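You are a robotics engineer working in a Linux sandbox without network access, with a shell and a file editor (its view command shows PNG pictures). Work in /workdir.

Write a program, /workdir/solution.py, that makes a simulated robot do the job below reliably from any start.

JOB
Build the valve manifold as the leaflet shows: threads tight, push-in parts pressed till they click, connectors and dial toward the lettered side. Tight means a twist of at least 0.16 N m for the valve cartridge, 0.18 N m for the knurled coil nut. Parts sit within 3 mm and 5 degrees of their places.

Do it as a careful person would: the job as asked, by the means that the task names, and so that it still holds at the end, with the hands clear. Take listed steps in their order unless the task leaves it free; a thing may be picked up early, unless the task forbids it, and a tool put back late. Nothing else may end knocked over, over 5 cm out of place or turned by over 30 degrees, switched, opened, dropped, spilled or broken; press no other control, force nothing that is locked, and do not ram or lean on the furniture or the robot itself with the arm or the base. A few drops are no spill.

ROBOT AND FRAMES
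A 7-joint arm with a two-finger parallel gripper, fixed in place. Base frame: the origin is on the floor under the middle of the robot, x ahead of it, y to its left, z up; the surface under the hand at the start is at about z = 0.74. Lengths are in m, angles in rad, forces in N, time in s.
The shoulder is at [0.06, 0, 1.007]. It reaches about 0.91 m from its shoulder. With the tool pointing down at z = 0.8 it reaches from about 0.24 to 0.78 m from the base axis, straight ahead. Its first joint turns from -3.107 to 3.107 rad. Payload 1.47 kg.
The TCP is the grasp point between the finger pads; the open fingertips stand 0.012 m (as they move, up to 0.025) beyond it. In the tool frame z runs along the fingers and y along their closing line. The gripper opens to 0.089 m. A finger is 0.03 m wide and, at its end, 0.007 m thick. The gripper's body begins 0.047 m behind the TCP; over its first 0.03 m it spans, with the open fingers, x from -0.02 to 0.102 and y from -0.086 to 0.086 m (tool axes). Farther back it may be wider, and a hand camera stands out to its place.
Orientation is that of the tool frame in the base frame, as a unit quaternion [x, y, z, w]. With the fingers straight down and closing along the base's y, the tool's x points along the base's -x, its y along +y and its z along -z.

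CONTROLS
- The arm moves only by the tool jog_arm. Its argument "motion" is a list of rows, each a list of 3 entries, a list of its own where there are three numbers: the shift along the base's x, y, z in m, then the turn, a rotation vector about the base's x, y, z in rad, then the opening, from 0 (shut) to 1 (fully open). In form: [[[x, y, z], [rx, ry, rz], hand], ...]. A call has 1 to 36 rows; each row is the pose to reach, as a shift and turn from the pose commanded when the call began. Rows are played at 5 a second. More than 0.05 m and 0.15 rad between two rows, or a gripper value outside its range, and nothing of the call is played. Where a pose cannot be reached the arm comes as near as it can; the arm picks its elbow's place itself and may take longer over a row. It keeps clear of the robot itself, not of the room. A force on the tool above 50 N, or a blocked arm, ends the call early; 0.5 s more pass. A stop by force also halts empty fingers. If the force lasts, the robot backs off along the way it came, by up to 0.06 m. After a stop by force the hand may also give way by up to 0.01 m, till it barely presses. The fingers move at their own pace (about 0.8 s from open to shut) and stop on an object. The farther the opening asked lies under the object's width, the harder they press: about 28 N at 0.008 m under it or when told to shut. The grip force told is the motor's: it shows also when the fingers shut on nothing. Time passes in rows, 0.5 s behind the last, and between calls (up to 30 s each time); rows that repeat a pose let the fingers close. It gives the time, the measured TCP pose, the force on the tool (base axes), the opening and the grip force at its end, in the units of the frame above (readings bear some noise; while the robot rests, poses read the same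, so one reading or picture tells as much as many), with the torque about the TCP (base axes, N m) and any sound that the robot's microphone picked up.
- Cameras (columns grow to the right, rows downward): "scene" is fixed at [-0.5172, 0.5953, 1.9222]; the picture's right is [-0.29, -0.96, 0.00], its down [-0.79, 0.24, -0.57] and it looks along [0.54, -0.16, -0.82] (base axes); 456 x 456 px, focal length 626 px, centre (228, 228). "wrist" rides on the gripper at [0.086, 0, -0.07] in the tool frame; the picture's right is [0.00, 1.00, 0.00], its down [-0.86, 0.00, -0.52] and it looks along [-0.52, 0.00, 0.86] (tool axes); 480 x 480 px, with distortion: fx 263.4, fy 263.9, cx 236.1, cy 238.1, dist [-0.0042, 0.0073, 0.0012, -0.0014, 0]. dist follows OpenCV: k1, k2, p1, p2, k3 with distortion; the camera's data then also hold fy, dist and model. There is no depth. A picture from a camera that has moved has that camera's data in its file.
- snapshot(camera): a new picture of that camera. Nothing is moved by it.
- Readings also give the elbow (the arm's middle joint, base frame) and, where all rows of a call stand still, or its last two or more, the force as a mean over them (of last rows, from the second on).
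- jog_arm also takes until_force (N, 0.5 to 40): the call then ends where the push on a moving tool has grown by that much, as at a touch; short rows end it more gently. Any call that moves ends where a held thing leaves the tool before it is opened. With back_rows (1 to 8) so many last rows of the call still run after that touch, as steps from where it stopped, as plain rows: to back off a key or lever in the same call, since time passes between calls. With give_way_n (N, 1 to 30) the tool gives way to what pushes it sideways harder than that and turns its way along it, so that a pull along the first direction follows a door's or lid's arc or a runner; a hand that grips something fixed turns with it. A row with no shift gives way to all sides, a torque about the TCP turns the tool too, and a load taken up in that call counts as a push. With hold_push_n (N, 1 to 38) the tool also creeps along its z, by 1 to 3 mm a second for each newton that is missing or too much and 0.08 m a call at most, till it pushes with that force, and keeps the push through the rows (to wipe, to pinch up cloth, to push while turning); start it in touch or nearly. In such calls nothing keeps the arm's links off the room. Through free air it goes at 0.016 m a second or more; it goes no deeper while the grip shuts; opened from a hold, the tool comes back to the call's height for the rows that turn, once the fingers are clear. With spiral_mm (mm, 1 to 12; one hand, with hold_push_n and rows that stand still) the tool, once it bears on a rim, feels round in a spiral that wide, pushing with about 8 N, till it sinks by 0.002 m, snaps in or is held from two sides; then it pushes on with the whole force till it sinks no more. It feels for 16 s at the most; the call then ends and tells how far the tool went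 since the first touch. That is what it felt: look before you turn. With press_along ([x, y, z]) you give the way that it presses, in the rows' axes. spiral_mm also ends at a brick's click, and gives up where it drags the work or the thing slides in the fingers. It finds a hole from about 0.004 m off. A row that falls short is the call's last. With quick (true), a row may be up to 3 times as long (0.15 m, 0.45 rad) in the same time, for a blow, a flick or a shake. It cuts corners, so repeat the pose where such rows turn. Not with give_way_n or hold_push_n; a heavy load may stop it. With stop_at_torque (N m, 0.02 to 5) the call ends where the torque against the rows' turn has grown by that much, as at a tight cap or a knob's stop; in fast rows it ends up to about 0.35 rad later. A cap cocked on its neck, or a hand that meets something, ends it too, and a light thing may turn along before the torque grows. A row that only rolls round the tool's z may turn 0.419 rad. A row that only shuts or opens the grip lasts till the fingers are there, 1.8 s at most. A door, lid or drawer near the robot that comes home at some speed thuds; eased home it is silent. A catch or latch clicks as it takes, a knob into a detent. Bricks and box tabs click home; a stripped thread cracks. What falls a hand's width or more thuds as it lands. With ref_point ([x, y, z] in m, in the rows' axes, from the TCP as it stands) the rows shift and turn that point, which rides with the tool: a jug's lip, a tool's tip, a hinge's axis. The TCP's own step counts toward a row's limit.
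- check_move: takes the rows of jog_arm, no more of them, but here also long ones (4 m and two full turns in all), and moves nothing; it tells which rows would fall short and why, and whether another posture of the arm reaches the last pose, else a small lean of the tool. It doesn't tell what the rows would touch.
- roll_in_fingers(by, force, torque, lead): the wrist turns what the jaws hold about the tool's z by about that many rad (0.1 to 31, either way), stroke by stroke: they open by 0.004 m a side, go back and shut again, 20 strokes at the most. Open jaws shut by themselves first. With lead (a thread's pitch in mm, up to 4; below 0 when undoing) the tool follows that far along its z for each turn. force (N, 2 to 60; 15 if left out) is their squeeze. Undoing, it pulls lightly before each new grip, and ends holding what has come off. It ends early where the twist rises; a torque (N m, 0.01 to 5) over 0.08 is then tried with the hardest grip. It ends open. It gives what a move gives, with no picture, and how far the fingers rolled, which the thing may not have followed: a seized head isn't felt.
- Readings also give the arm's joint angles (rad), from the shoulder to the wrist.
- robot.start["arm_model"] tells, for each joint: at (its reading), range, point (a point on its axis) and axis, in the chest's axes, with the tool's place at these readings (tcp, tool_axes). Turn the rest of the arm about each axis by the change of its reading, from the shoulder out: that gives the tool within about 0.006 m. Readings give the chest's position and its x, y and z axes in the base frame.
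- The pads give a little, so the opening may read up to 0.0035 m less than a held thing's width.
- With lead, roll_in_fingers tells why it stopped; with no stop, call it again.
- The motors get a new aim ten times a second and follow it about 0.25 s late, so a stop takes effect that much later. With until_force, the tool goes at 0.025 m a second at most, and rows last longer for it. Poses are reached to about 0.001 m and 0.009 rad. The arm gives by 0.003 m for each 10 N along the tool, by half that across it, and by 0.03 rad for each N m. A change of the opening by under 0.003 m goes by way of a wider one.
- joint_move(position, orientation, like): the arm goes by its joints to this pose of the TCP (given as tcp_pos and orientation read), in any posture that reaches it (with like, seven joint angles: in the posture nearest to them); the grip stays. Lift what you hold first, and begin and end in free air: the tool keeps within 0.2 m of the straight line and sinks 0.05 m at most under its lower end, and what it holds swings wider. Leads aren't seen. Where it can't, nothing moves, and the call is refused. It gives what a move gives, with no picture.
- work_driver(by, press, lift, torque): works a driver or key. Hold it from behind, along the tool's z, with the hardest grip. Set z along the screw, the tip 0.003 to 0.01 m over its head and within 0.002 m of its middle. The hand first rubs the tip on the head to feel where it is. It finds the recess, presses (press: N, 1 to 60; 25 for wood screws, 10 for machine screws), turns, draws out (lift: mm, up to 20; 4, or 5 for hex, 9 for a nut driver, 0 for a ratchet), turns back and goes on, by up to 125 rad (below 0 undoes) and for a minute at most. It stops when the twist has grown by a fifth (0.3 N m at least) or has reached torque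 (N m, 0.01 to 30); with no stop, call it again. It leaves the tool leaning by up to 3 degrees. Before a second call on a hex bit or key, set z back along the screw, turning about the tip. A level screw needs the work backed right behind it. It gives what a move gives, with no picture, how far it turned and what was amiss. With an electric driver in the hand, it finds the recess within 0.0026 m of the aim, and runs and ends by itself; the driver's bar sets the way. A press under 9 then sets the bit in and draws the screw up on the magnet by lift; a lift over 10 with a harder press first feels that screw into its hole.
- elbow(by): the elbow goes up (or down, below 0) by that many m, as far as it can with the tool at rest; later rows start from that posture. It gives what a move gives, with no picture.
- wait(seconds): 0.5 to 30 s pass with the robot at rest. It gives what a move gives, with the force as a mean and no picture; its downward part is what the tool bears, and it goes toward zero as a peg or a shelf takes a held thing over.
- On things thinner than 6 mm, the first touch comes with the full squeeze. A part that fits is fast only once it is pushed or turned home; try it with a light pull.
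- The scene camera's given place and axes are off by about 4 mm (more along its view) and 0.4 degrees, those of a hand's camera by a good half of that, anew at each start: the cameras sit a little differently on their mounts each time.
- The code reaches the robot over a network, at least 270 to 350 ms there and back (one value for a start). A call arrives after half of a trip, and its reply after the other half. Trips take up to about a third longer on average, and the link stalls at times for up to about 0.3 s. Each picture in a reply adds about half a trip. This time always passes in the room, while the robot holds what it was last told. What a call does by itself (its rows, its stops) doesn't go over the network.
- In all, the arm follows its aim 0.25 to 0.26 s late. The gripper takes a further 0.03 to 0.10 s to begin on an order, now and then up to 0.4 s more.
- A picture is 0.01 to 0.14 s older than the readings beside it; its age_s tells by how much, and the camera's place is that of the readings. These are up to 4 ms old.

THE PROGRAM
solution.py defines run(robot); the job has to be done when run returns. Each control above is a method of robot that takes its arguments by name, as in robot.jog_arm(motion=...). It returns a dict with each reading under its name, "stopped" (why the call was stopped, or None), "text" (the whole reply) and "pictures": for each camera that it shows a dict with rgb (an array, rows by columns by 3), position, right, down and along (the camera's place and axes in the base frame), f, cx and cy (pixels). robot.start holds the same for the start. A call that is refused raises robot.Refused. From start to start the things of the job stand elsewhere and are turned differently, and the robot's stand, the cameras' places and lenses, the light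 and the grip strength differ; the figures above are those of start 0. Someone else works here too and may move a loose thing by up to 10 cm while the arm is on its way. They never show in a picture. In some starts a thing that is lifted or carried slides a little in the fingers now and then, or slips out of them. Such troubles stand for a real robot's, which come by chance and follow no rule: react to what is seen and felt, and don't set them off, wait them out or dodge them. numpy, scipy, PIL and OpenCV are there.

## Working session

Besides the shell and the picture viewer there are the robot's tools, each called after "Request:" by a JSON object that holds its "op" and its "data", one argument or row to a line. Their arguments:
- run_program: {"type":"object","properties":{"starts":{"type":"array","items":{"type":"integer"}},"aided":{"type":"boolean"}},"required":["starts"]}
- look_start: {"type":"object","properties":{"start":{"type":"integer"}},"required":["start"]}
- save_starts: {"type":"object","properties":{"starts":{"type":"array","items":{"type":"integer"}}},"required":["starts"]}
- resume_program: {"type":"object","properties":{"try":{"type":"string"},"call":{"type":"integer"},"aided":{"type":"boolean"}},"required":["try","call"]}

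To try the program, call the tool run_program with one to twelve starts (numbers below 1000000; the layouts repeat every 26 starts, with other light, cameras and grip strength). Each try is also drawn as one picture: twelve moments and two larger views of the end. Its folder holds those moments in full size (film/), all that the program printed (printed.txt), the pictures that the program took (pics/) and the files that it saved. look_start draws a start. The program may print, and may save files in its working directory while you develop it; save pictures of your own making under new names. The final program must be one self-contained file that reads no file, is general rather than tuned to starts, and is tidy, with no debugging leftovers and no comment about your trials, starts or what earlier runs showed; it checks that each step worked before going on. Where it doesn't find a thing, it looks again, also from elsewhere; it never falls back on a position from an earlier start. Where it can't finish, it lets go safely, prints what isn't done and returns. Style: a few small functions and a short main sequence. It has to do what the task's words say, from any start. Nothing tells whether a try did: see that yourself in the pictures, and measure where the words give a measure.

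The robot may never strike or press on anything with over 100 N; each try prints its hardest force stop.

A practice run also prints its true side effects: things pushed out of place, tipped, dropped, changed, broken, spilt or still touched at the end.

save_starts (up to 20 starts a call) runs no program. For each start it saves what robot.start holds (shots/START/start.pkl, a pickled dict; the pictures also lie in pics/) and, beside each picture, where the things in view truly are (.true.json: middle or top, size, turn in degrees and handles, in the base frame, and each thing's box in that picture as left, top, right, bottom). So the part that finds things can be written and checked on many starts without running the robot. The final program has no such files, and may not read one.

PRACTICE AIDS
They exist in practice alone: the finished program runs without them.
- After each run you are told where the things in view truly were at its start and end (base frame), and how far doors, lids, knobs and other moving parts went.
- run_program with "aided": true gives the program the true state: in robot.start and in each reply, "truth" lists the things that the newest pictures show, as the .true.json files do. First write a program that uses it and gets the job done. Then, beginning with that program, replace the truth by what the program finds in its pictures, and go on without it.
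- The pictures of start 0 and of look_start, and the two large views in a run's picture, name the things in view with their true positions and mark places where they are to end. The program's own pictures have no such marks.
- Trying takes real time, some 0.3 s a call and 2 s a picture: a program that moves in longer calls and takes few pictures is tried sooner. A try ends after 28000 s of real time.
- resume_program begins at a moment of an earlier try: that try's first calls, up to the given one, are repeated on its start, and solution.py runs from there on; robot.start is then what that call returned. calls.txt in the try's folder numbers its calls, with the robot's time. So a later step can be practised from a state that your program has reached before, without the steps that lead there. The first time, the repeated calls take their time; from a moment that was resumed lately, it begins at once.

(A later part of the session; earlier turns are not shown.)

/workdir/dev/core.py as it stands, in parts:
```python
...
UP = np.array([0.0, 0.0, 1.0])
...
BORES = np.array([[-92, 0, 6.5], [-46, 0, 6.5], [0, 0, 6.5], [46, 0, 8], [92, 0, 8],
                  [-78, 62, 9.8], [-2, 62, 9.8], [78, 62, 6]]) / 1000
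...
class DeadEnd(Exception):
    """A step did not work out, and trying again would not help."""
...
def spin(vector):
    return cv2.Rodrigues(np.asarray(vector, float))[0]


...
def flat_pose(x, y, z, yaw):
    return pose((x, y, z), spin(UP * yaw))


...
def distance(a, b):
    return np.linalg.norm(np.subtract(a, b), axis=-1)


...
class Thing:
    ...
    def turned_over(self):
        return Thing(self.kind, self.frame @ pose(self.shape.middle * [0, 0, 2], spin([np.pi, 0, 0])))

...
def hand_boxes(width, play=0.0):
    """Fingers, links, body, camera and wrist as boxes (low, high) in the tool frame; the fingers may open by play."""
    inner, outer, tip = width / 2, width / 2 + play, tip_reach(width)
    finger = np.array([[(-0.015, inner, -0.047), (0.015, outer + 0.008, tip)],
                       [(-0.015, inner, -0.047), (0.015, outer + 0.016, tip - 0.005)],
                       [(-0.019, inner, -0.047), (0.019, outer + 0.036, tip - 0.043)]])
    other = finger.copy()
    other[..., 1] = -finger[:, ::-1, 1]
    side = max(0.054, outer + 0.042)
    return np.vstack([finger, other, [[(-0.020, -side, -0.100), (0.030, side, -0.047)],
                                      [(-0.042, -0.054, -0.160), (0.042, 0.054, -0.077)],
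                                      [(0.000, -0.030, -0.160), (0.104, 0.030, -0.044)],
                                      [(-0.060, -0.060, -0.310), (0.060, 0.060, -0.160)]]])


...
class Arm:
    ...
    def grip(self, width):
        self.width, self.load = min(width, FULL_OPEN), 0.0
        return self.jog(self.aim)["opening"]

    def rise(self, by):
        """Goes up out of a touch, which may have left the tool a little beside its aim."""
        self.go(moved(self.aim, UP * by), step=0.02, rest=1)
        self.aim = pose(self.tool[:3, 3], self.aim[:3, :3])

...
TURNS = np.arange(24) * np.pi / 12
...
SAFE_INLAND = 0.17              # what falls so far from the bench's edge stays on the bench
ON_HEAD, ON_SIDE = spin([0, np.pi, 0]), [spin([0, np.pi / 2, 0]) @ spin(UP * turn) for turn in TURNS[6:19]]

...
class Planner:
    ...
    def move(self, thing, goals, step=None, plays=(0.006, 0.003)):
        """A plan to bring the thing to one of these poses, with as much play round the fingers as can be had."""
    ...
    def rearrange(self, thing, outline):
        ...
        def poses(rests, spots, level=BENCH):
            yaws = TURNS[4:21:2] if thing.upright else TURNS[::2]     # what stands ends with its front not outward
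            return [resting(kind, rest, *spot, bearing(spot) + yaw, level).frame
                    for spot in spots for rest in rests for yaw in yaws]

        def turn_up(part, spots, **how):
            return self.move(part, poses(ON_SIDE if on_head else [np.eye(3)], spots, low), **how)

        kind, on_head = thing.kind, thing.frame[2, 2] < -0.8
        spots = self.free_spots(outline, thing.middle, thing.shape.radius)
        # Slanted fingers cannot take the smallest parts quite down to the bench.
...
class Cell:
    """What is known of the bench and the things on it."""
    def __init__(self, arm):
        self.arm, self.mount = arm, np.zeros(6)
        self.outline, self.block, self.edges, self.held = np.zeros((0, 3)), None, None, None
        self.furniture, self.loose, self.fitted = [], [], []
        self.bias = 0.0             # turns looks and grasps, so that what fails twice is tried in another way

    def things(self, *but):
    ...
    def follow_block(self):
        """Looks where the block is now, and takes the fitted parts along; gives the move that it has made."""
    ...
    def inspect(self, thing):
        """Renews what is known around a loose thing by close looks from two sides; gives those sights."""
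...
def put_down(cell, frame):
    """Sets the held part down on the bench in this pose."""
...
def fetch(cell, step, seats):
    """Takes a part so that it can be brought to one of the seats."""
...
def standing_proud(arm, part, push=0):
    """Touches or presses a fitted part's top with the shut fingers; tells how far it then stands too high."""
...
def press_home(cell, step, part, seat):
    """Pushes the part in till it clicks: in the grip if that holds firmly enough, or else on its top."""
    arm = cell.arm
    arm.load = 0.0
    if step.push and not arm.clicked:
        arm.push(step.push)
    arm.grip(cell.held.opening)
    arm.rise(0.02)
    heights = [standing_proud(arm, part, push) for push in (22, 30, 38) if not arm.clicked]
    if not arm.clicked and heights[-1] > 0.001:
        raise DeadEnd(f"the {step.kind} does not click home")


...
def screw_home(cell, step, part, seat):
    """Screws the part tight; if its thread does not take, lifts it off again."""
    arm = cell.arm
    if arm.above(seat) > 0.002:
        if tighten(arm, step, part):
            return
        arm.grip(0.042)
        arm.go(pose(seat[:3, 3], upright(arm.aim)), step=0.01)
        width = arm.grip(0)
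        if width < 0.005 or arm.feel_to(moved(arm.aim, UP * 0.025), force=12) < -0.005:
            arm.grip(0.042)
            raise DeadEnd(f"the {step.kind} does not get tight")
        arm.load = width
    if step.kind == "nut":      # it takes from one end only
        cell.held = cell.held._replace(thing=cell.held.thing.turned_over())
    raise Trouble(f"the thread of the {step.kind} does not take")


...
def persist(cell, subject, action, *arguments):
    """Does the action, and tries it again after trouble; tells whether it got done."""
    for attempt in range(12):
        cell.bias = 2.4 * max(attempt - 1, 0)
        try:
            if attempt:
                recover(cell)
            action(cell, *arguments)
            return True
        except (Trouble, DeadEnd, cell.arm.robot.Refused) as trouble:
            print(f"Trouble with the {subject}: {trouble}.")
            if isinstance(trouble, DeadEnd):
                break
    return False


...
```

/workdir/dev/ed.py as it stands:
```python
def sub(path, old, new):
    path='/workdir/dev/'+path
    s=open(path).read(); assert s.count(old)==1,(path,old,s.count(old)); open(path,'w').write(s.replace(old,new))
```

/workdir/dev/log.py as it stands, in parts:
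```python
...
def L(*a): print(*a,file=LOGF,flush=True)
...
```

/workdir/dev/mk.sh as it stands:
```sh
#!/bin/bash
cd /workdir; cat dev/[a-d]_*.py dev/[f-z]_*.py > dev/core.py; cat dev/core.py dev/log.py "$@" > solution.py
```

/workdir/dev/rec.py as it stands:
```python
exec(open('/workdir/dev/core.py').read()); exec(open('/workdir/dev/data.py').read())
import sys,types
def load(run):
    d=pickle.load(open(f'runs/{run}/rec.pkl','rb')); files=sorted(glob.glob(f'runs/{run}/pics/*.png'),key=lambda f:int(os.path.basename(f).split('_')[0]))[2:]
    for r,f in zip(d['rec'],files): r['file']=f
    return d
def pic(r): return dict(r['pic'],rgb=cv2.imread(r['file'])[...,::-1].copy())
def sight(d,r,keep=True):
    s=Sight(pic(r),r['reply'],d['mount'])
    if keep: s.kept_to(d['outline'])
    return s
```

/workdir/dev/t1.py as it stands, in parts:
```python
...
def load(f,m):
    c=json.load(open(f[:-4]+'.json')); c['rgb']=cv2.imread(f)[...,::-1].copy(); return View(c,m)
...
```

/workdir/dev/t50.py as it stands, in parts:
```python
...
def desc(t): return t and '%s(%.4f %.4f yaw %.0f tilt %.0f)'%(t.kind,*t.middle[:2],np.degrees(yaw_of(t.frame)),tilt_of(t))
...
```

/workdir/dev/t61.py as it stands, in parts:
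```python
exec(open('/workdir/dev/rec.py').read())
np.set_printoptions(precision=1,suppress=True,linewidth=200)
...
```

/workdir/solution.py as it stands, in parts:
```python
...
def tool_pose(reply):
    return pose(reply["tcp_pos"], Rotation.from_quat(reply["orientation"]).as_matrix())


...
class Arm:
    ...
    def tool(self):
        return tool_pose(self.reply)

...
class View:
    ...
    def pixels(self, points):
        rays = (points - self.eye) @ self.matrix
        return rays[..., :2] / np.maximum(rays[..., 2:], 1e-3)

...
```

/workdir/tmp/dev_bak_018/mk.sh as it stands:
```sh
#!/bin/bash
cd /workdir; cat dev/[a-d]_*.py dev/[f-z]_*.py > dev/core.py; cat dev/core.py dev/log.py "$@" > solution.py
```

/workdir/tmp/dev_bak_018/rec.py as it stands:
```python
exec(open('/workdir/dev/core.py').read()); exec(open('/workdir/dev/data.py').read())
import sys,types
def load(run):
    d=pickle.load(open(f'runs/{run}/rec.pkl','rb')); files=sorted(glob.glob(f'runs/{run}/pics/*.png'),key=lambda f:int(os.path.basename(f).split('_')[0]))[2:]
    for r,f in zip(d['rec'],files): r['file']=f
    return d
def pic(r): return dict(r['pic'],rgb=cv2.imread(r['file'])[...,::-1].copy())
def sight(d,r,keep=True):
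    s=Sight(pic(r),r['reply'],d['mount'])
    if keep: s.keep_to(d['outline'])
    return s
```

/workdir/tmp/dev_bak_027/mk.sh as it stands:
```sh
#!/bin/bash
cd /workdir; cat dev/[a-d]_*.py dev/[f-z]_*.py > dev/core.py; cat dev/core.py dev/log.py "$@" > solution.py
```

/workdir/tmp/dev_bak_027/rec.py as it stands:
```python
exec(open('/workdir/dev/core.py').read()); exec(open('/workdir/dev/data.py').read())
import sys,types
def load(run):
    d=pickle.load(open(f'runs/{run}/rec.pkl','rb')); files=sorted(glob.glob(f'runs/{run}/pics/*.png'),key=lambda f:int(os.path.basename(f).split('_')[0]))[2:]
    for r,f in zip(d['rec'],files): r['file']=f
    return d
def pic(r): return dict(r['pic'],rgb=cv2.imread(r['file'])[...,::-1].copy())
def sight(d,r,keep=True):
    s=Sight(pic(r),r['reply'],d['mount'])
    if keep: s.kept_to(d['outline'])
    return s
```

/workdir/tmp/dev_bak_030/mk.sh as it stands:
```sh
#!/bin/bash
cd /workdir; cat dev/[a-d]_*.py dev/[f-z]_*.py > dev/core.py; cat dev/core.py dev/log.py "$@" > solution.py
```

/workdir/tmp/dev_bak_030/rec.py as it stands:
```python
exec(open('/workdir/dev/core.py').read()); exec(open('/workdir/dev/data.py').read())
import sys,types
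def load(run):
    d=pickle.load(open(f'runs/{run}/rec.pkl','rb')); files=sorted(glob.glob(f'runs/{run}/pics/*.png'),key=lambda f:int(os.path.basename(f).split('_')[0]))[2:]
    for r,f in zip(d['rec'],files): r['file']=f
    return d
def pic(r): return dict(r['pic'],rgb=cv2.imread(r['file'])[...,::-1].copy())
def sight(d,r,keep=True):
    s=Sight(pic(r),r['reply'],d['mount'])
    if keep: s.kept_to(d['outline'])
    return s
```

View /workdir/tmp/a.png

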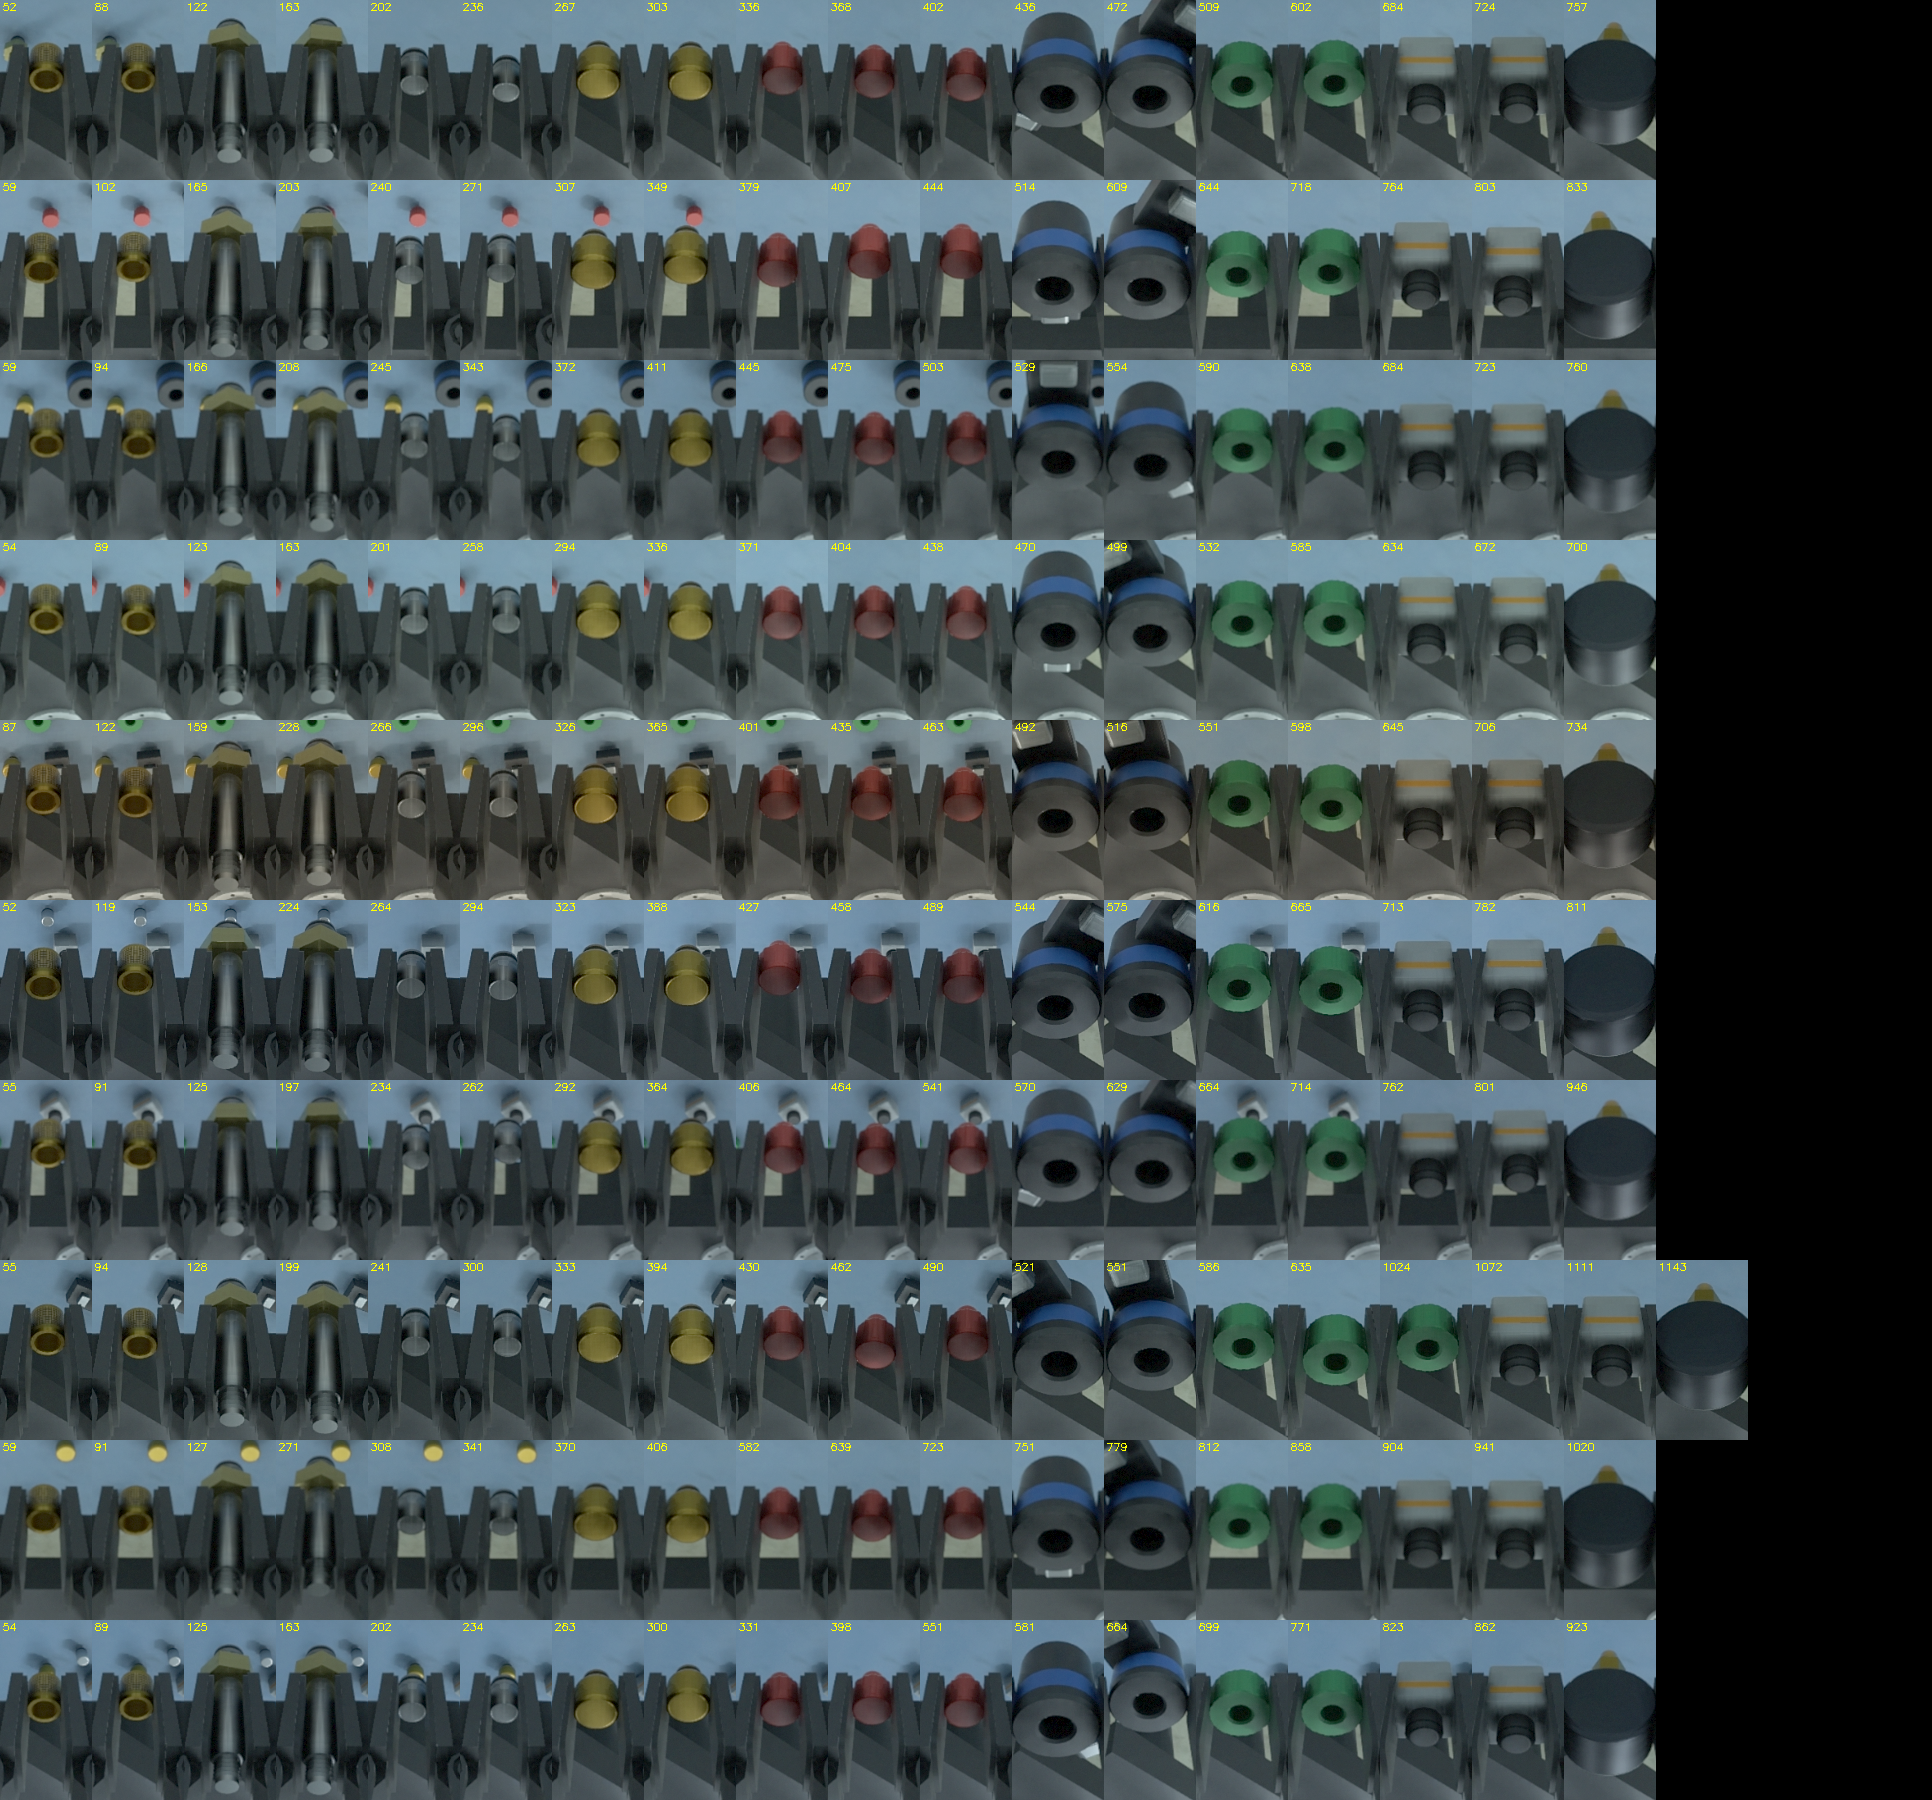

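```bash
cd /workdir; cp -r dev tmp/dev_bak_032; cp solution.py tmp/solution_032.py; cat > /tmp/e.py <<'E'
exec(open('/workdir/dev/ed.py').read())
sub('f_plan.py','''spin(UP * turn) for turn in TURNS[6:19]]''','''spin(UP * turn) for turn in TURNS]''')
sub('f_plan.py','''            return self.move(part, poses(ON_SIDE if on_head else [np.eye(3)], spots, low), **how)

        kind, on_head = thing.kind, thing.frame[2, 2] < -0.8
''','''            return self.move(part, poses(sides if on_head else [np.eye(3)], spots, low), **how)

        kind, on_head = thing.kind, thing.frame[2, 2] < -0.8
        sides = ON_SIDE[6:19] if kind == "coil" else ON_SIDE        # a coil cannot lie on its terminal
''')
sub('a_i_shapes.py','[(-0.042, -0.054, -0.160)','[(-0.048, -0.054, -0.160)')
sub('g_cell.py','''        self.bias = 0.0             # turns looks and grasps, so that what fails twice is tried in another way
''','''        self.failures = 0           # of the step in hand

    @property
    def bias(self):
        """Turns looks and grasps, so that what fails twice is tried in another way."""
        return 2.4 * max(self.failures - 1, 0)
''')
sub('h_job.py','''        cell.bias = 2.4 * max(attempt - 1, 0)
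''','''        cell.failures = attempt
''')
sub('h_job.py','''    if step.kind == "nut":      # it takes from one end only
''','''    if step.kind == "nut" and cell.failures:        # it takes from one end only, but the grip is doubted first
''')
sub('h_job.py','''    if step.push and not arm.clicked:
        arm.push(step.push)
    arm.grip(cell.held.opening)
    arm.rise(0.02)
    heights = [standing_proud(arm, part, push) for push in (22, 30, 38) if not arm.clicked]
    if not arm.clicked and heights[-1] > 0.001:
        raise DeadEnd(f"the {step.kind} does not click home")
''','''    if step.push:
        arm.push(step.push)
    arm.grip(cell.held.opening)
    arm.rise(0.02)
    if step.push and arm.clicked:
        return
    for push in (22, 30, 38):
        if (height := standing_proud(arm, part, push)) < 0.0015 and arm.clicked:
            return
    if height > (0.003 if arm.clicked else 0.001):
        raise DeadEnd(f"the {step.kind} does not click home")
''')
E
python /tmp/e.py; cat dev/[a-d]_*.py dev/[f-z]_*.py > dev/core.py; ls tmp | tr '\n' ' '; ls dev | tr '\n' ' '; python - <<'E'
import json,glob,collections
c=collections.Counter()
for s in range(26):
    for f in glob.glob(f'/workdir/shots/{s}/pics/*scene*.true.json'):
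        j=json.load(open(f))
        for t in j if isinstance(j,list) else j['things']:
            if t.get('tilt',0)>5: c[t['name'],t['tilt']]+=1
print(c)
E
grep -h "PROUD" runs/03*/log.txt | awk '{print $2}' | sort -n | tr '\n' ' '; grep -l "strainer" runs/0*/printed.txt | xargs grep -H "strainer" | cut -c1-220 | tail -20; grep -h "^INSPECT.*strainer" runs/0*/log.txt | grep -E "tilt (90|180)" | cut -c1-220 | tail -30
```

```text
S.pkl a.png b.png b1.png b2.png b3.png b4.png b5.png b6.png core_031.py dev_bak_018 dev_bak_027 dev_bak_030 dev_bak_032 geo.py mount0.npy n251.pkl o1 o2 solution_032.py t28_after.txt t28_before.txt w198.pkl world0.pkl world1.pkl world10.pkl world11.pkl world2.pkl world3.pkl world4.pkl world5.pkl world6.pkl world7.pkl world8.pkl world9.pkl a_head.py a_i_shapes.py b_arm.py ba.py base.py c_view.py calls.py core.py d_sight.py data.py e1.py e10.py e11.py e12.py e13.py e2.py e3.py e4.py e5.py e6.py e7.py e8.py e9.py ed.py eh.py f_plan.py g_cell.py h_job.py lg.sh log.py mk.sh raw.py rec.py t1.py t10.py t11.py t12.py t13.py t14.py t15.py t16.py t17.py t18.py t19.py t2.py t20.py t21.py t22.py t23.py t24.py t25.py t26.py t27.py t28.py t29.py t3.py t30.py t31.py t32.py t33.py t34.py t35.py t36.py t37.py t38.py t39.py t4.py t40.py t41.py t42.py t43.py t44.py t45.py t46.py t47.py t48.py t49.py t5.py t50.py t6.py t60.py t61.py t62.py t63.py t64.py t7.py t8.py t9.py Counter({('valve cartridge', 99): 4, ('red dust stopper', 90): 3, ('brass bung', 90): 1})
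-0.6 -0.6 -0.5 -0.5 -0.5 -0.5 -0.4 -0.4 -0.4 -0.4 -0.4 -0.2 -0.2 -0.2 0.2 0.2 0.3 0.3 0.3 0.3 0.3 0.3 0.4 0.4 0.4 0.4 0.4 0.4 0.4 0.4 0.4 0.4 0.5 0.5 0.5 0.5 0.5 0.5 0.5 0.5 0.5 0.5 0.5 0.6 0.6 0.6 0.6 0.6 0.6 0.7 runs/027_start148/printed.txt:strainer 5 # 44 Trouble: TEST DROP.
runs/027_start148/printed.txt:strainer 6 # 159 Trouble: no strainer is found.
runs/027_start148/printed.txt:GAVE UP ('strainer', 6)
runs/027_start149/printed.txt:strainer 5 # 48 Trouble: TEST DROP.
runs/027_start149/printed.txt:strainer 6 # 115 Trouble: TEST DROP.
runs/027_start150/printed.txt:strainer 5 # 45 Trouble: TEST DROP.
runs/027_start150/printed.txt:strainer 6 # 154 Trouble: no strainer is found.
runs/027_start150/printed.txt:GAVE UP ('strainer', 6)
runs/028_start151/printed.txt:strainer 5 # 59 Trouble: TEST DROP.
runs/028_start152/printed.txt:strainer 5 # 59 Trouble: TEST DROP.
runs/028_start153/printed.txt:strainer 5 # 59 Trouble: TEST DROP.
runs/028_start155/printed.txt:strainer 5 # 60 Trouble: TEST DROP.
runs/029_start177/printed.txt:Trouble with the strainer: the part is no longer where it was.
runs/029_start182/printed.txt:Trouble with the strainer: the part slipped in the fingers.
runs/029_start182/printed.txt:Trouble with the strainer: no strainer is found.
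runs/029_start182/printed.txt:Not fitted: strainer, cartridge, cartridge, poppet, poppet, bung, bung, stopper, stopper, stopper, coil, coil, nut, nut, connector, connector, gauge
runs/029_start189/printed.txt:Trouble with the strainer: the part does not come with the fingers.
runs/029_start191/printed.txt:Trouble with the strainer: the part is no longer where it was.
runs/030_start184/printed.txt:put strainer 1>1 38; put cartridge -0>-0 152; put cartridge -0>1 174; put cartridge -0>-0 208; put cartridge -0>1 233; poppet 3 # 294 Trouble with the poppet: the part does not come with the
runs/031_start184/printed.txt:put strainer 1>1 40; strainer 5 # 62 Trouble with the strainer: the part does not come with the fingers.
INSPECT strainer(0.3178 0.0340 0.749 yaw -1 tilt 0) 2 -> bung(0.3164 0.0341 0.752 yaw 42 tilt 180) true [0.372, 0.172, 0.752] yaw -101.0 tilt 0 err -55.6 -137.9
INSPECT strainer(0.7200 0.1750 0.749 yaw 46 tilt 0) 2 -> strainer(0.7194 0.1746 0.749 yaw 34 tilt 0) true [0.72, 0.175, 0.749] yaw 147.0 tilt 180 err -0.6 -0.4
INSPECT strainer(0.7234 0.1902 0.749 yaw 96 tilt 0) 2 -> strainer(0.7231 0.1902 0.749 yaw 28 tilt 0) true [0.723, 0.19, 0.749] yaw -38.0 tilt 180 err 0.1 0.2
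INSPECT cartridge(0.3444 0.2108 0.751 yaw -170 tilt 99) 2 -> poppet(0.3516 0.2208 0.747 yaw 89 tilt 90) true [0.443, 0.121, 0.751] yaw -7.0 tilt 0 err -91.4 99.8 strainer(0.3478 0.2120 0.748 yaw 87 tilt 90) true [0.612, 
INSPECT strainer(0.5585 0.1166 0.749 yaw -14 tilt 0) 2 -> strainer(0.5580 0.1173 0.749 yaw 56 tilt 0) true [0.558, 0.117, 0.749] yaw -21.0 tilt 180 err 0.0 0.3
INSPECT nut(0.4430 0.2451 0.748 yaw -20 tilt 180) 2 -> strainer(0.4439 0.2685 0.749 yaw 28 tilt 0) true [0.445, 0.269, 0.748] yaw -150.0 tilt 90 err -1.1 -0.5 nut(0.4431 0.2447 0.748 yaw -143 tilt 180) true [0.443, 0.244
```

```bash
cd /workdir; cat > dev/e14.py <<'E'

STEPS=STEPS[:1]
def add_kept(self, found, former):
    for thing in found:
        nuts = [old for old in former if old.kind == thing.kind == "strainer"]
        old = min(nuts, key=lambda nut: distance(nut.middle, thing.middle), default=thing)
        reverse = distance(old.middle, thing.middle) < 0.06 and old.frame[:3, 2] @ thing.frame[:3, 2] < -0.5
        if thing.kind=='strainer': L('ADD',desc(thing),reverse)
        self.loose.append(thing.turned_over() if reverse else thing)
Cell.add=add_kept
def fit(cell,step,bore):
    if bore==6: return
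    STATE['step']=(step.kind,bore)
    if not STATE.get('flipped'):
        STATE['flipped']=True
        cell.loose=[t.turned_over() if t.kind=='strainer' else t for t in cell.loose]
    x,y,_=BORES[bore]
    fetch(cell, step, [cell.block.frame @ flat_pose(x, y + step.aside, step.seat, yaw) for yaw in step.yaws])
    cell.follow_block()
    put_down(cell,cell.held.thing.frame)
    for cell.failures in (2,3):
        cell.inspect(cell.loose[-1])
E
dev/mk.sh dev/e14.py
```

```text
(no output)
```

Request:
{"op": "run_program", "data": {
  "starts": [0,1,2,4],
  "aided": true
}}

```text
start 0: the program ran to its end; ended at 222 s after 122 calls; force stops 0; side effects: none; picture: runs/033_start0/film.png
truly, at the start (base frame, m): gauze strainer middle [0.45, 0.144, 0.749], turned -8.0 degrees; solenoid coil middle [0.469, 0.493, 0.76], turned 174.0 degrees; gauze strainer middle [0.095, 0.411, 0.749], turned -5.0 degrees; solenoid coil middle [0.274, 0.316, 0.76], turned 63.0 degrees; steel poppet middle [0.009, 0.516, 0.751], turned 146.0 degrees; steel poppet middle [0.182, 0.382, 0.751], turned -1.0 degrees; valve cartridge middle [0.108, 0.768, 0.778], turned -30.0 degrees; knurled coil nut middle [0.618, 0.091, 0.747], turned -61.0 degrees; coil connector middle [0.492, 0.303, 0.757], turned 9.0 degrees; valve cartridge middle [0.231, 0.682, 0.751], turned 128.0 degrees; knurled coil nut middle [0.316, 0.198, 0.747], turned -139.0 degrees; coil connector middle [0.244, 0.227, 0.757], turned -138.0 degrees; brass bung middle [0.172, 0.706, 0.752], turned -110.0 degrees; brass bung middle [-0.071, 0.628, 0.752], turned -120.0 degrees; red dust stopper middle [0.071, 0.514, 0.751], turned 91.0 degrees; red dust stopper middle [0.055, 0.448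, 0.751], turned -68.0 degrees
truly, at the end (base frame, m): gauze strainer middle [0.52, 0.13, 0.749], turned -11.0 degrees; solenoid coil middle [0.469, 0.493, 0.76], turned 174.0 degrees; gauze strainer middle [0.599, 0.261, 0.748], turned -34.0 degrees; solenoid coil middle [0.274, 0.316, 0.76], turned 63.0 degrees; steel poppet middle [0.009, 0.516, 0.751], turned 146.0 degrees; steel poppet middle [0.182, 0.382, 0.751], turned -1.0 degrees; valve cartridge middle [0.108, 0.768, 0.778], turned -30.0 degrees; knurled coil nut middle [0.618, 0.091, 0.747], turned -61.0 degrees; coil connector middle [0.492, 0.303, 0.757], turned 9.0 degrees; valve cartridge middle [0.231, 0.682, 0.751], turned 128.0 degrees; knurled coil nut middle [0.316, 0.198, 0.747], turned -139.0 degrees; coil connector middle [0.244, 0.227, 0.757], turned -138.0 degrees; brass bung middle [0.172, 0.706, 0.752], turned -110.0 degrees; brass bung middle [-0.071, 0.628, 0.752], turned -120.0 degrees; red dust stopper middle [0.071, 0.514, 0.751], turned 91.0 degrees; red dust stopper middle [0.055, 0.448, 0.751], turned -68.0 degrees
survey differs ['poppet', 'gauge', 'connector', 'stopper', 'nut', 'bung', 'coil', 'cartridge'] lack []
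put strainer -1>0 41; Trouble with the strainer: the part is no longer where it was.
put strainer 1>1 100; The manifold is built.
clock 221.5 calls 122 MB 255 cpu 22

start 1: the program ran to its end; ended at 304 s after 166 calls; force stops 0; side effects: none; picture: runs/033_start1/film.png
truly, at the start (base frame, m): gauze strainer middle [0.466, 0.129, 0.749], turned 84.0 degrees; solenoid coil middle [0.473, 0.541, 0.76], turned -84.0 degrees; gauze strainer middle [0.49, 0.167, 0.749], turned -104.0 degrees; solenoid coil middle [0.763, 0.043, 0.76], turned 10.0 degrees; steel poppet middle [0.248, 0.651, 0.751], turned 140.0 degrees; steel poppet middle [0.144, 0.417, 0.751], turned 25.0 degrees; valve cartridge middle [0.294, 0.316, 0.778], turned -19.0 degrees; knurled coil nut middle [0.588, 0.426, 0.747], turned 132.0 degrees; coil connector middle [0.611, 0.093, 0.757], turned -99.0 degrees; valve cartridge middle [0.361, 0.554, 0.778], turned -93.0 degrees; knurled coil nut middle [0.556, 0.268, 0.747], turned 128.0 degrees; coil connector middle [0.76, 0.468, 0.757], turned 125.0 degrees; brass bung middle [0.233, 0.361, 0.752], turned 31.0 degrees; brass bung middle [0.197, 0.465, 0.752], turned -105.0 degrees; red dust stopper middle [0.035, 0.643, 0.751], turned 133.0 degrees; red dust stopper middle [0.291, 0.46, 0.751], turned -138.0 degrees
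truly, at the end (base frame, m): 
survey differs ['stopper', 'poppet', 'gauge', 'cartridge', 'connector', 'bung', 'nut', 'coil'] lack []
put strainer -1>0 40; put strainer -1>0 68; put strainer -0>-0 92; put strainer -0>1 115; put strainer 1>1 144; The manifold is built.
clock 303.8 calls 166 MB 255 cpu 16

start 2: the program ran to its end; ended at 296 s after 164 calls; force stops 0; side effects: none; picture: runs/033_start2/film.png
truly, at the start (base frame, m): gauze strainer middle [0.552, -0.272, 0.749], turned 109.0 degrees; solenoid coil middle [0.375, -0.094, 0.76], turned 76.0 degrees; gauze strainer middle [0.288, -0.088, 0.749], turned -60.0 degrees; solenoid coil middle [0.602, -0.001, 0.76], turned 36.0 degrees; steel poppet middle [0.574, 0.362, 0.751], turned -52.0 degrees; steel poppet middle [0.62, 0.186, 0.751], turned -105.0 degrees; valve cartridge middle [0.41, 0.111, 0.751], turned -179.0 degrees; knurled coil nut middle [0.452, -0.294, 0.747], turned -7.0 degrees; coil connector middle [0.375, -0.164, 0.757], turned -64.0 degrees; valve cartridge middle [0.369, 0.001, 0.778], turned 57.0 degrees; knurled coil nut middle [0.329, -0.25, 0.747], turned -125.0 degrees; coil connector middle [0.427, -0.172, 0.757], turned 74.0 degrees; brass bung middle [0.351, 0.469, 0.752], turned 87.0 degrees; brass bung middle [0.314, 0.323, 0.752], turned -76.0 degrees; red dust stopper middle [0.607, 0.285, 0.751], turned -165.0 degrees; red dust stopper middle [0.354, 0.148, 0.751], turned 30.0 degrees
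truly, at the end (base frame, m): 
survey differs ['poppet', 'connector', 'bung', 'nut', 'coil', 'gauge', 'stopper', 'cartridge'] lack []
put strainer -1>0 40; put strainer -1>0 66; put strainer 0>0 92; put strainer 0>1 115; put strainer 1>1 142; The manifold is built.
clock 296.1 calls 164 MB 255 cpu 17

start 4: the program ran to its end; ended at 301 s after 173 calls; force stops 0; side effects: none; picture: runs/033_start4/film.png
truly, at the start (base frame, m): gauze strainer middle [0.677, -0.112, 0.749], turned 3.0 degrees; solenoid coil middle [0.666, -0.203, 0.76], turned 92.0 degrees; gauze strainer middle [0.483, -0.294, 0.749], turned -9.0 degrees; solenoid coil middle [0.352, -0.301, 0.76], turned -73.0 degrees; steel poppet middle [0.375, -0.021, 0.751], turned -57.0 degrees; steel poppet middle [0.339, -0.004, 0.751], turned 47.0 degrees; valve cartridge middle [0.591, 0.471, 0.778], turned -19.0 degrees; knurled coil nut middle [0.299, -0.12, 0.747], turned -99.0 degrees; coil connector middle [0.631, -0.064, 0.757], turned 17.0 degrees; valve cartridge middle [0.574, 0.096, 0.778], turned -173.0 degrees; knurled coil nut middle [0.553, -0.227, 0.747], turned 21.0 degrees; coil connector middle [0.515, -0.338, 0.757], turned 144.0 degrees; brass bung middle [0.371, 0.196, 0.752], turned -39.0 degrees; brass bung middle [0.58, -0.04, 0.752], turned -131.0 degrees; red dust stopper middle [0.588, 0.286, 0.751], turned -22.0 degrees; red dust stopper middle [0.298, 0.288, 0.751], turned 147.0 degrees
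truly, at the end (base frame, m): solenoid coil middle [0.666, -0.203, 0.76], turned 92.0 degrees; gauze strainer middle [0.379, -0.159, 0.749], turned -49.0 degrees; solenoid coil middle [0.352, -0.301, 0.76], turned -73.0 degrees; steel poppet middle [0.375, -0.021, 0.751], turned -57.0 degrees; steel poppet middle [0.339, -0.004, 0.751], turned 47.0 degrees; valve cartridge middle [0.591, 0.471, 0.778], turned -19.0 degrees; knurled coil nut middle [0.299, -0.12, 0.747], turned -99.0 degrees; coil connector middle [0.631, -0.064, 0.757], turned 17.0 degrees; valve cartridge middle [0.574, 0.096, 0.778], turned -173.0 degrees; knurled coil nut middle [0.553, -0.227, 0.747], turned 21.0 degrees; coil connector middle [0.515, -0.338, 0.757], turned 144.0 degrees; brass bung middle [0.58, -0.04, 0.752], turned -131.0 degrees; red dust stopper middle [0.588, 0.286, 0.751], turned -22.0 degrees; red dust stopper middle [0.298, 0.288, 0.751], turned 147.0 degrees; red dust stopper middle [0.613, 0.139, 0.751], turned 58.0 degrees; machined manifold block middle [0.485, 0.03, 0.761], turned -90.0 degrees
survey differs ['connector', 'bung', 'nut', 'poppet', 'stopper', 'cartridge', 'coil', 'gauge'] lack []
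put strainer -1>0 44; put strainer -1>0 73; put strainer -0>-0 101; put strainer -0>1 124; put strainer 1>1 151; The manifold is built.
clock 301.2 calls 173 MB 255 cpu 17
```

```bash
cd /workdir; cp tmp/solution_032.py solution.py; grep -hE "^(INSPECT|ADD|PICK|TROUBLE)" runs/033*/log.txt | cut -c1-200; cat > dev/t65.py <<'E'
exec(open('/workdir/dev/rec.py').read())
rows=[]
for run in sorted(os.path.basename(f) for f in glob.glob('runs/033*')):
    d=load(run); ims=[]
    for r in d['rec']:
        if not r['step'] or r['camera']!='wrist' or 'sweep' in r['who']: continue
        s=sight(d,r); tool=tool_pose(r['reply'])
        c=[u for u in r['truth'] if u['name'].endswith('strainer')]
        if not c: continue
        u=min(c,key=lambda u:distance(u['centre'],tool[:3,3]))
        if distance(u['centre'],s.eye)>.3: continue
        im=cv2.getRectSubPix(np.clip(s.rgb,0,255).astype('uint8'),(60,60),tuple(s.pixels(np.array(u['centre']))))[...,::-1]
        im=cv2.resize((255*(im/255)**.6).astype('uint8'),(210,210),interpolation=cv2.INTER_CUBIC); cv2.putText(im,'%d t%d'%(r['n'],u['tilt']),(2,12),0,.45,(0,255,255),1); ims.append(im)
    ims=(ims[:2]+ims[3:6]+ims[6:][-13:]+[ims[0]*0]*18)[:18]
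    rows+=[np.hstack(ims[:9]),np.hstack(ims[9:])]
cv2.imwrite('tmp/a.png',np.vstack(rows))
E
python dev/t65.py
```

```text
ADD strainer(0.0944 0.4108 0.749 yaw 49 tilt 0) True
INSPECT strainer(0.0943 0.4097 0.749 yaw -115 tilt 180) 2 -> strainer(0.0944 0.4108 0.749 yaw -131 tilt 180) true [0.095, 0.411, 0.749] yaw -5.0 tilt 0 err -0.6 -0.2
PICK strainer(0.0944 0.4108 0.749 yaw -131 tilt 180) width 0.016399999999999998 play 0.006 lean -0.44 to strainer(0.6000 0.2600 0.751 yaw -124 tilt 90)
ADD strainer(0.4492 0.1437 0.749 yaw 44 tilt 0) True
INSPECT strainer(0.4495 0.1427 0.749 yaw -148 tilt 180) 2 -> strainer(0.4492 0.1437 0.749 yaw -136 tilt 180) true [0.45, 0.144, 0.749] yaw -8.0 tilt 0 err -0.8 -0.3
PICK strainer(0.4492 0.1437 0.749 yaw -136 tilt 180) width 0.016399999999999998 play 0.006 lean -0.44 to strainer(0.5800 0.1800 0.751 yaw 169 tilt 90)
ADD strainer(0.5984 0.2610 0.748 yaw -121 tilt 90) True
ADD strainer(0.5208 0.1295 0.749 yaw 123 tilt 0) False
ADD strainer(0.5203 0.1301 0.749 yaw 14 tilt 0) False
INSPECT strainer(0.5208 0.1295 0.749 yaw 123 tilt 0) 2 -> strainer(0.5203 0.1301 0.749 yaw 14 tilt 0) true [0.521, 0.13, 0.749] yaw -15.0 tilt 0 err -0.7 0.1
PICK strainer(0.5203 0.1301 0.749 yaw 14 tilt 0) width 0.016399999999999998 play 0.006 lean 0.00 to strainer(0.2857 0.5096 0.784 yaw 60 tilt 0)
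ADD strainer(0.5195 0.1305 0.749 yaw 40 tilt 0) False
INSPECT strainer(0.5203 0.1301 0.749 yaw 14 tilt 0) 2 -> strainer(0.5195 0.1305 0.749 yaw 40 tilt 0) true [0.52, 0.13, 0.749] yaw -11.0 tilt 0 err -0.5 0.5
ADD strainer(0.5194 0.1305 0.749 yaw 39 tilt 0) False
INSPECT strainer(0.5195 0.1305 0.749 yaw 40 tilt 0) 2 -> strainer(0.5194 0.1305 0.749 yaw 39 tilt 0) true [0.52, 0.13, 0.749] yaw -11.0 tilt 0 err -0.6 0.5
ADD strainer(0.4907 0.1676 0.749 yaw 13 tilt 0) True
INSPECT strainer(0.4918 0.1672 0.749 yaw -180 tilt 180) 2 -> strainer(0.4907 0.1676 0.749 yaw -167 tilt 180) true [0.49, 0.167, 0.749] yaw -104.0 tilt 0 err 0.7 0.6
PICK strainer(0.4907 0.1676 0.749 yaw -167 tilt 180) width 0.016399999999999998 play 0.006 lean -0.44 to strainer(0.6400 -0.0200 0.751 yaw -152 tilt 90)
ADD strainer(0.4664 0.1298 0.749 yaw -26 tilt 0) True
INSPECT strainer(0.4666 0.1295 0.749 yaw -164 tilt 180) 2 -> strainer(0.4664 0.1298 0.749 yaw 154 tilt 180) true [0.466, 0.129, 0.749] yaw 84.0 tilt 0 err 0.4 0.8
PICK strainer(0.4664 0.1298 0.749 yaw 154 tilt 180) width 0.016399999999999998 play 0.006 lean -0.44 to strainer(0.5600 0.3200 0.751 yaw -87 tilt 90)
ADD strainer(0.5606 0.3197 0.748 yaw -88 tilt 90) True
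INSPECT strainer(0.5600 0.3200 0.751 yaw -87 tilt 90) 2 -> strainer(0.5606 0.3197 0.748 yaw 92 tilt 90) true [0.56, 0.319, 0.748] yaw -178.0 tilt 90 err 0.6 0.7
PICK strainer(0.5606 0.3197 0.748 yaw 92 tilt 90) width 0.016399999999999998 play 0.006 lean 0.00 to strainer(0.6200 0.2000 0.748 yaw 111 tilt 90)
ADD strainer(0.6211 0.2004 0.748 yaw -69 tilt 90) True
INSPECT strainer(0.6200 0.2000 0.748 yaw 111 tilt 90) 2 -> strainer(0.6211 0.2004 0.748 yaw 111 tilt 90) true [0.621, 0.199, 0.748] yaw -159.0 tilt 90 err 0.1 1.4
PICK strainer(0.6211 0.2004 0.748 yaw 111 tilt 90) width 0.016399999999999998 play 0.006 lean 1.05 to strainer(0.5200 0.1600 0.751 yaw -161 tilt 0)
ADD strainer(0.5194 0.1611 0.749 yaw 92 tilt 0) False
INSPECT strainer(0.5200 0.1600 0.751 yaw -161 tilt 0) 2 -> strainer(0.5194 0.1611 0.749 yaw 92 tilt 0) true [0.519, 0.16, 0.749] yaw -49.0 tilt 180 err 0.4 1.1
PICK strainer(0.5194 0.1611 0.749 yaw 92 tilt 0) width 0.016399999999999998 play 0.006 lean 0.00 to strainer(0.3929 0.4751 0.784 yaw 135 tilt 0)
ADD strainer(0.5195 0.1614 0.749 yaw -12 tilt 0) False
INSPECT strainer(0.5194 0.1611 0.749 yaw 92 tilt 0) 2 -> strainer(0.5195 0.1614 0.749 yaw -12 tilt 0) 
ADD strainer(0.5199 0.1619 0.749 yaw -20 tilt 0) False
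INSPECT strainer(0.5195 0.1614 0.749 yaw -12 tilt 0) 2 -> strainer(0.5199 0.1619 0.749 yaw -20 tilt 0) 
ADD strainer(0.2884 -0.0879 0.749 yaw -61 tilt 0) True
INSPECT strainer(0.2876 -0.0887 0.749 yaw -150 tilt 180) 2 -> strainer(0.2884 -0.0879 0.749 yaw 119 tilt 180) true [0.288, -0.088, 0.749] yaw -60.0 tilt 0 err 0.4 0.1
PICK strainer(0.2884 -0.0879 0.749 yaw 119 tilt 180) width 0.016399999999999998 play 0.006 lean -0.44 to strainer(0.5200 -0.3800 0.751 yaw 110 tilt 90)
ADD strainer(0.5521 -0.2721 0.749 yaw 86 tilt 0) True
INSPECT strainer(0.5532 -0.2729 0.749 yaw -116 tilt 180) 2 -> strainer(0.5521 -0.2721 0.749 yaw -94 tilt 180) true [0.552, -0.272, 0.749] yaw 109.0 tilt 0 err 0.1 -0.1
PICK strainer(0.5521 -0.2721 0.749 yaw -94 tilt 180) width 0.016399999999999998 play 0.006 lean -0.44 to strainer(0.6000 -0.2200 0.751 yaw 8 tilt 90)
ADD strainer(0.6008 -0.2178 0.748 yaw 9 tilt 90) False
INSPECT strainer(0.6000 -0.2200 0.751 yaw 8 tilt 90) 2 -> strainer(0.6008 -0.2178 0.748 yaw 9 tilt 90) true [0.6, -0.217, 0.748] yaw -82.0 tilt 90 err 0.8 -0.8
PICK strainer(0.6008 -0.2178 0.748 yaw 9 tilt 90) width 0.016399999999999998 play 0.006 lean 0.00 to strainer(0.6000 -0.2200 0.748 yaw -104 tilt 90)
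ADD strainer(0.6007 -0.2204 0.748 yaw -107 tilt 90) False
INSPECT strainer(0.6000 -0.2200 0.748 yaw -104 tilt 90) 2 -> strainer(0.6007 -0.2204 0.748 yaw -107 tilt 90) true [0.6, -0.22, 0.748] yaw 167.0 tilt 90 err 0.7 -0.4
PICK strainer(0.6007 -0.2204 0.748 yaw -107 tilt 90) width 0.016399999999999998 play 0.006 lean 1.05 to strainer(0.5400 -0.1800 0.751 yaw 159 tilt 0)
ADD strainer(0.5414 -0.1794 0.749 yaw 13 tilt 0) False
INSPECT strainer(0.5400 -0.1800 0.751 yaw 159 tilt 0) 2 -> strainer(0.5414 -0.1794 0.749 yaw 13 tilt 0) true [0.541, -0.179, 0.749] yaw 136.0 tilt 180 err 0.4 -0.4
PICK strainer(0.5414 -0.1794 0.749 yaw 13 tilt 0) width 0.016399999999999998 play 0.006 lean 0.00 to strainer(0.5136 0.1078 0.784 yaw 45 tilt 0)
ADD strainer(0.5419 -0.1792 0.749 yaw 48 tilt 0) False
INSPECT strainer(0.5414 -0.1794 0.749 yaw 13 tilt 0) 2 -> strainer(0.5419 -0.1792 0.749 yaw 48 tilt 0) 
ADD strainer(0.5420 -0.1790 0.749 yaw 44 tilt 0) False
INSPECT strainer(0.5419 -0.1792 0.749 yaw 48 tilt 0) 2 -> strainer(0.5420 -0.1790 0.749 yaw 44 tilt 0) 
ADD strainer(0.6773 -0.1124 0.749 yaw 13 tilt 0) True
INSPECT strainer(0.6789 -0.1125 0.749 yaw -109 tilt 180) 2 -> strainer(0.6773 -0.1124 0.749 yaw -167 tilt 180) true [0.677, -0.112, 0.749] yaw 3.0 tilt 0 err 0.3 -0.4
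PICK strainer(0.6773 -0.1124 0.749 yaw -167 tilt 180) width 0.016399999999999998 play 0.006 lean -0.44 to strainer(0.3800 -0.4600 0.751 yaw 155 tilt 90)
ADD strainer(0.4837 -0.2935 0.749 yaw 16 tilt 0) True
INSPECT strainer(0.4848 -0.2956 0.749 yaw -141 tilt 180) 2 -> strainer(0.4837 -0.2935 0.749 yaw -164 tilt 180) true [0.483, -0.294, 0.749] yaw -9.0 tilt 0 err 0.7 0.5
PICK strainer(0.4837 -0.2935 0.749 yaw -164 tilt 180) width 0.016399999999999998 play 0.006 lean -0.44 to strainer(0.4800 -0.4200 0.751 yaw 165 tilt 90)
ADD strainer(0.4798 -0.4201 0.748 yaw 164 tilt 90) True
INSPECT strainer(0.4800 -0.4200 0.751 yaw 165 tilt 90) 2 -> strainer(0.4798 -0.4201 0.748 yaw -16 tilt 90) true [0.479, -0.42, 0.748] yaw 76.0 tilt 90 err 0.8 -0.1
PICK strainer(0.4798 -0.4201 0.748 yaw -16 tilt 90) width 0.016399999999999998 play 0.006 lean 0.00 to strainer(0.4400 -0.2000 0.748 yaw 16 tilt 90)
ADD strainer(0.4400 -0.2002 0.748 yaw -165 tilt 90) True
INSPECT strainer(0.4400 -0.2000 0.748 yaw 16 tilt 90) 2 -> strainer(0.4400 -0.2002 0.748 yaw 15 tilt 90) true [0.439, -0.2, 0.748] yaw 106.0 tilt 90 err 1.0 -0.2
PICK strainer(0.4400 -0.2002 0.748 yaw 15 tilt 90) width 0.016399999999999998 play 0.006 lean 1.05 to strainer(0.3800 -0.1600 0.751 yaw 153 tilt 0)
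ADD strainer(0.3802 -0.1589 0.749 yaw 33 tilt 0) False
INSPECT strainer(0.3800 -0.1600 0.751 yaw 153 tilt 0) 2 -> strainer(0.3802 -0.1589 0.749 yaw 33 tilt 0) 
PICK strainer(0.3802 -0.1589 0.749 yaw 33 tilt 0) width 0.016399999999999998 play 0.006 lean 0.00 to strainer(0.5134 0.1079 0.784 yaw 75 tilt 0)
ADD strainer(0.3800 -0.1584 0.749 yaw 5 tilt 0) False
INSPECT strainer(0.3802 -0.1589 0.749 yaw 33 tilt 0) 2 -> strainer(0.3800 -0.1584 0.749 yaw 5 tilt 0) true [0.379, -0.159, 0.749] yaw -49.0 tilt 180 err 1.0 0.6
ADD strainer(0.3808 -0.1587 0.749 yaw 53 tilt 0) False
INSPECT strainer(0.3800 -0.1584 0.749 yaw 5 tilt 0) 2 -> strainer(0.3808 -0.1587 0.749 yaw 53 tilt 0) true [0.379, -0.159, 0.749] yaw -49.0 tilt 180 err 1.8 0.3
```

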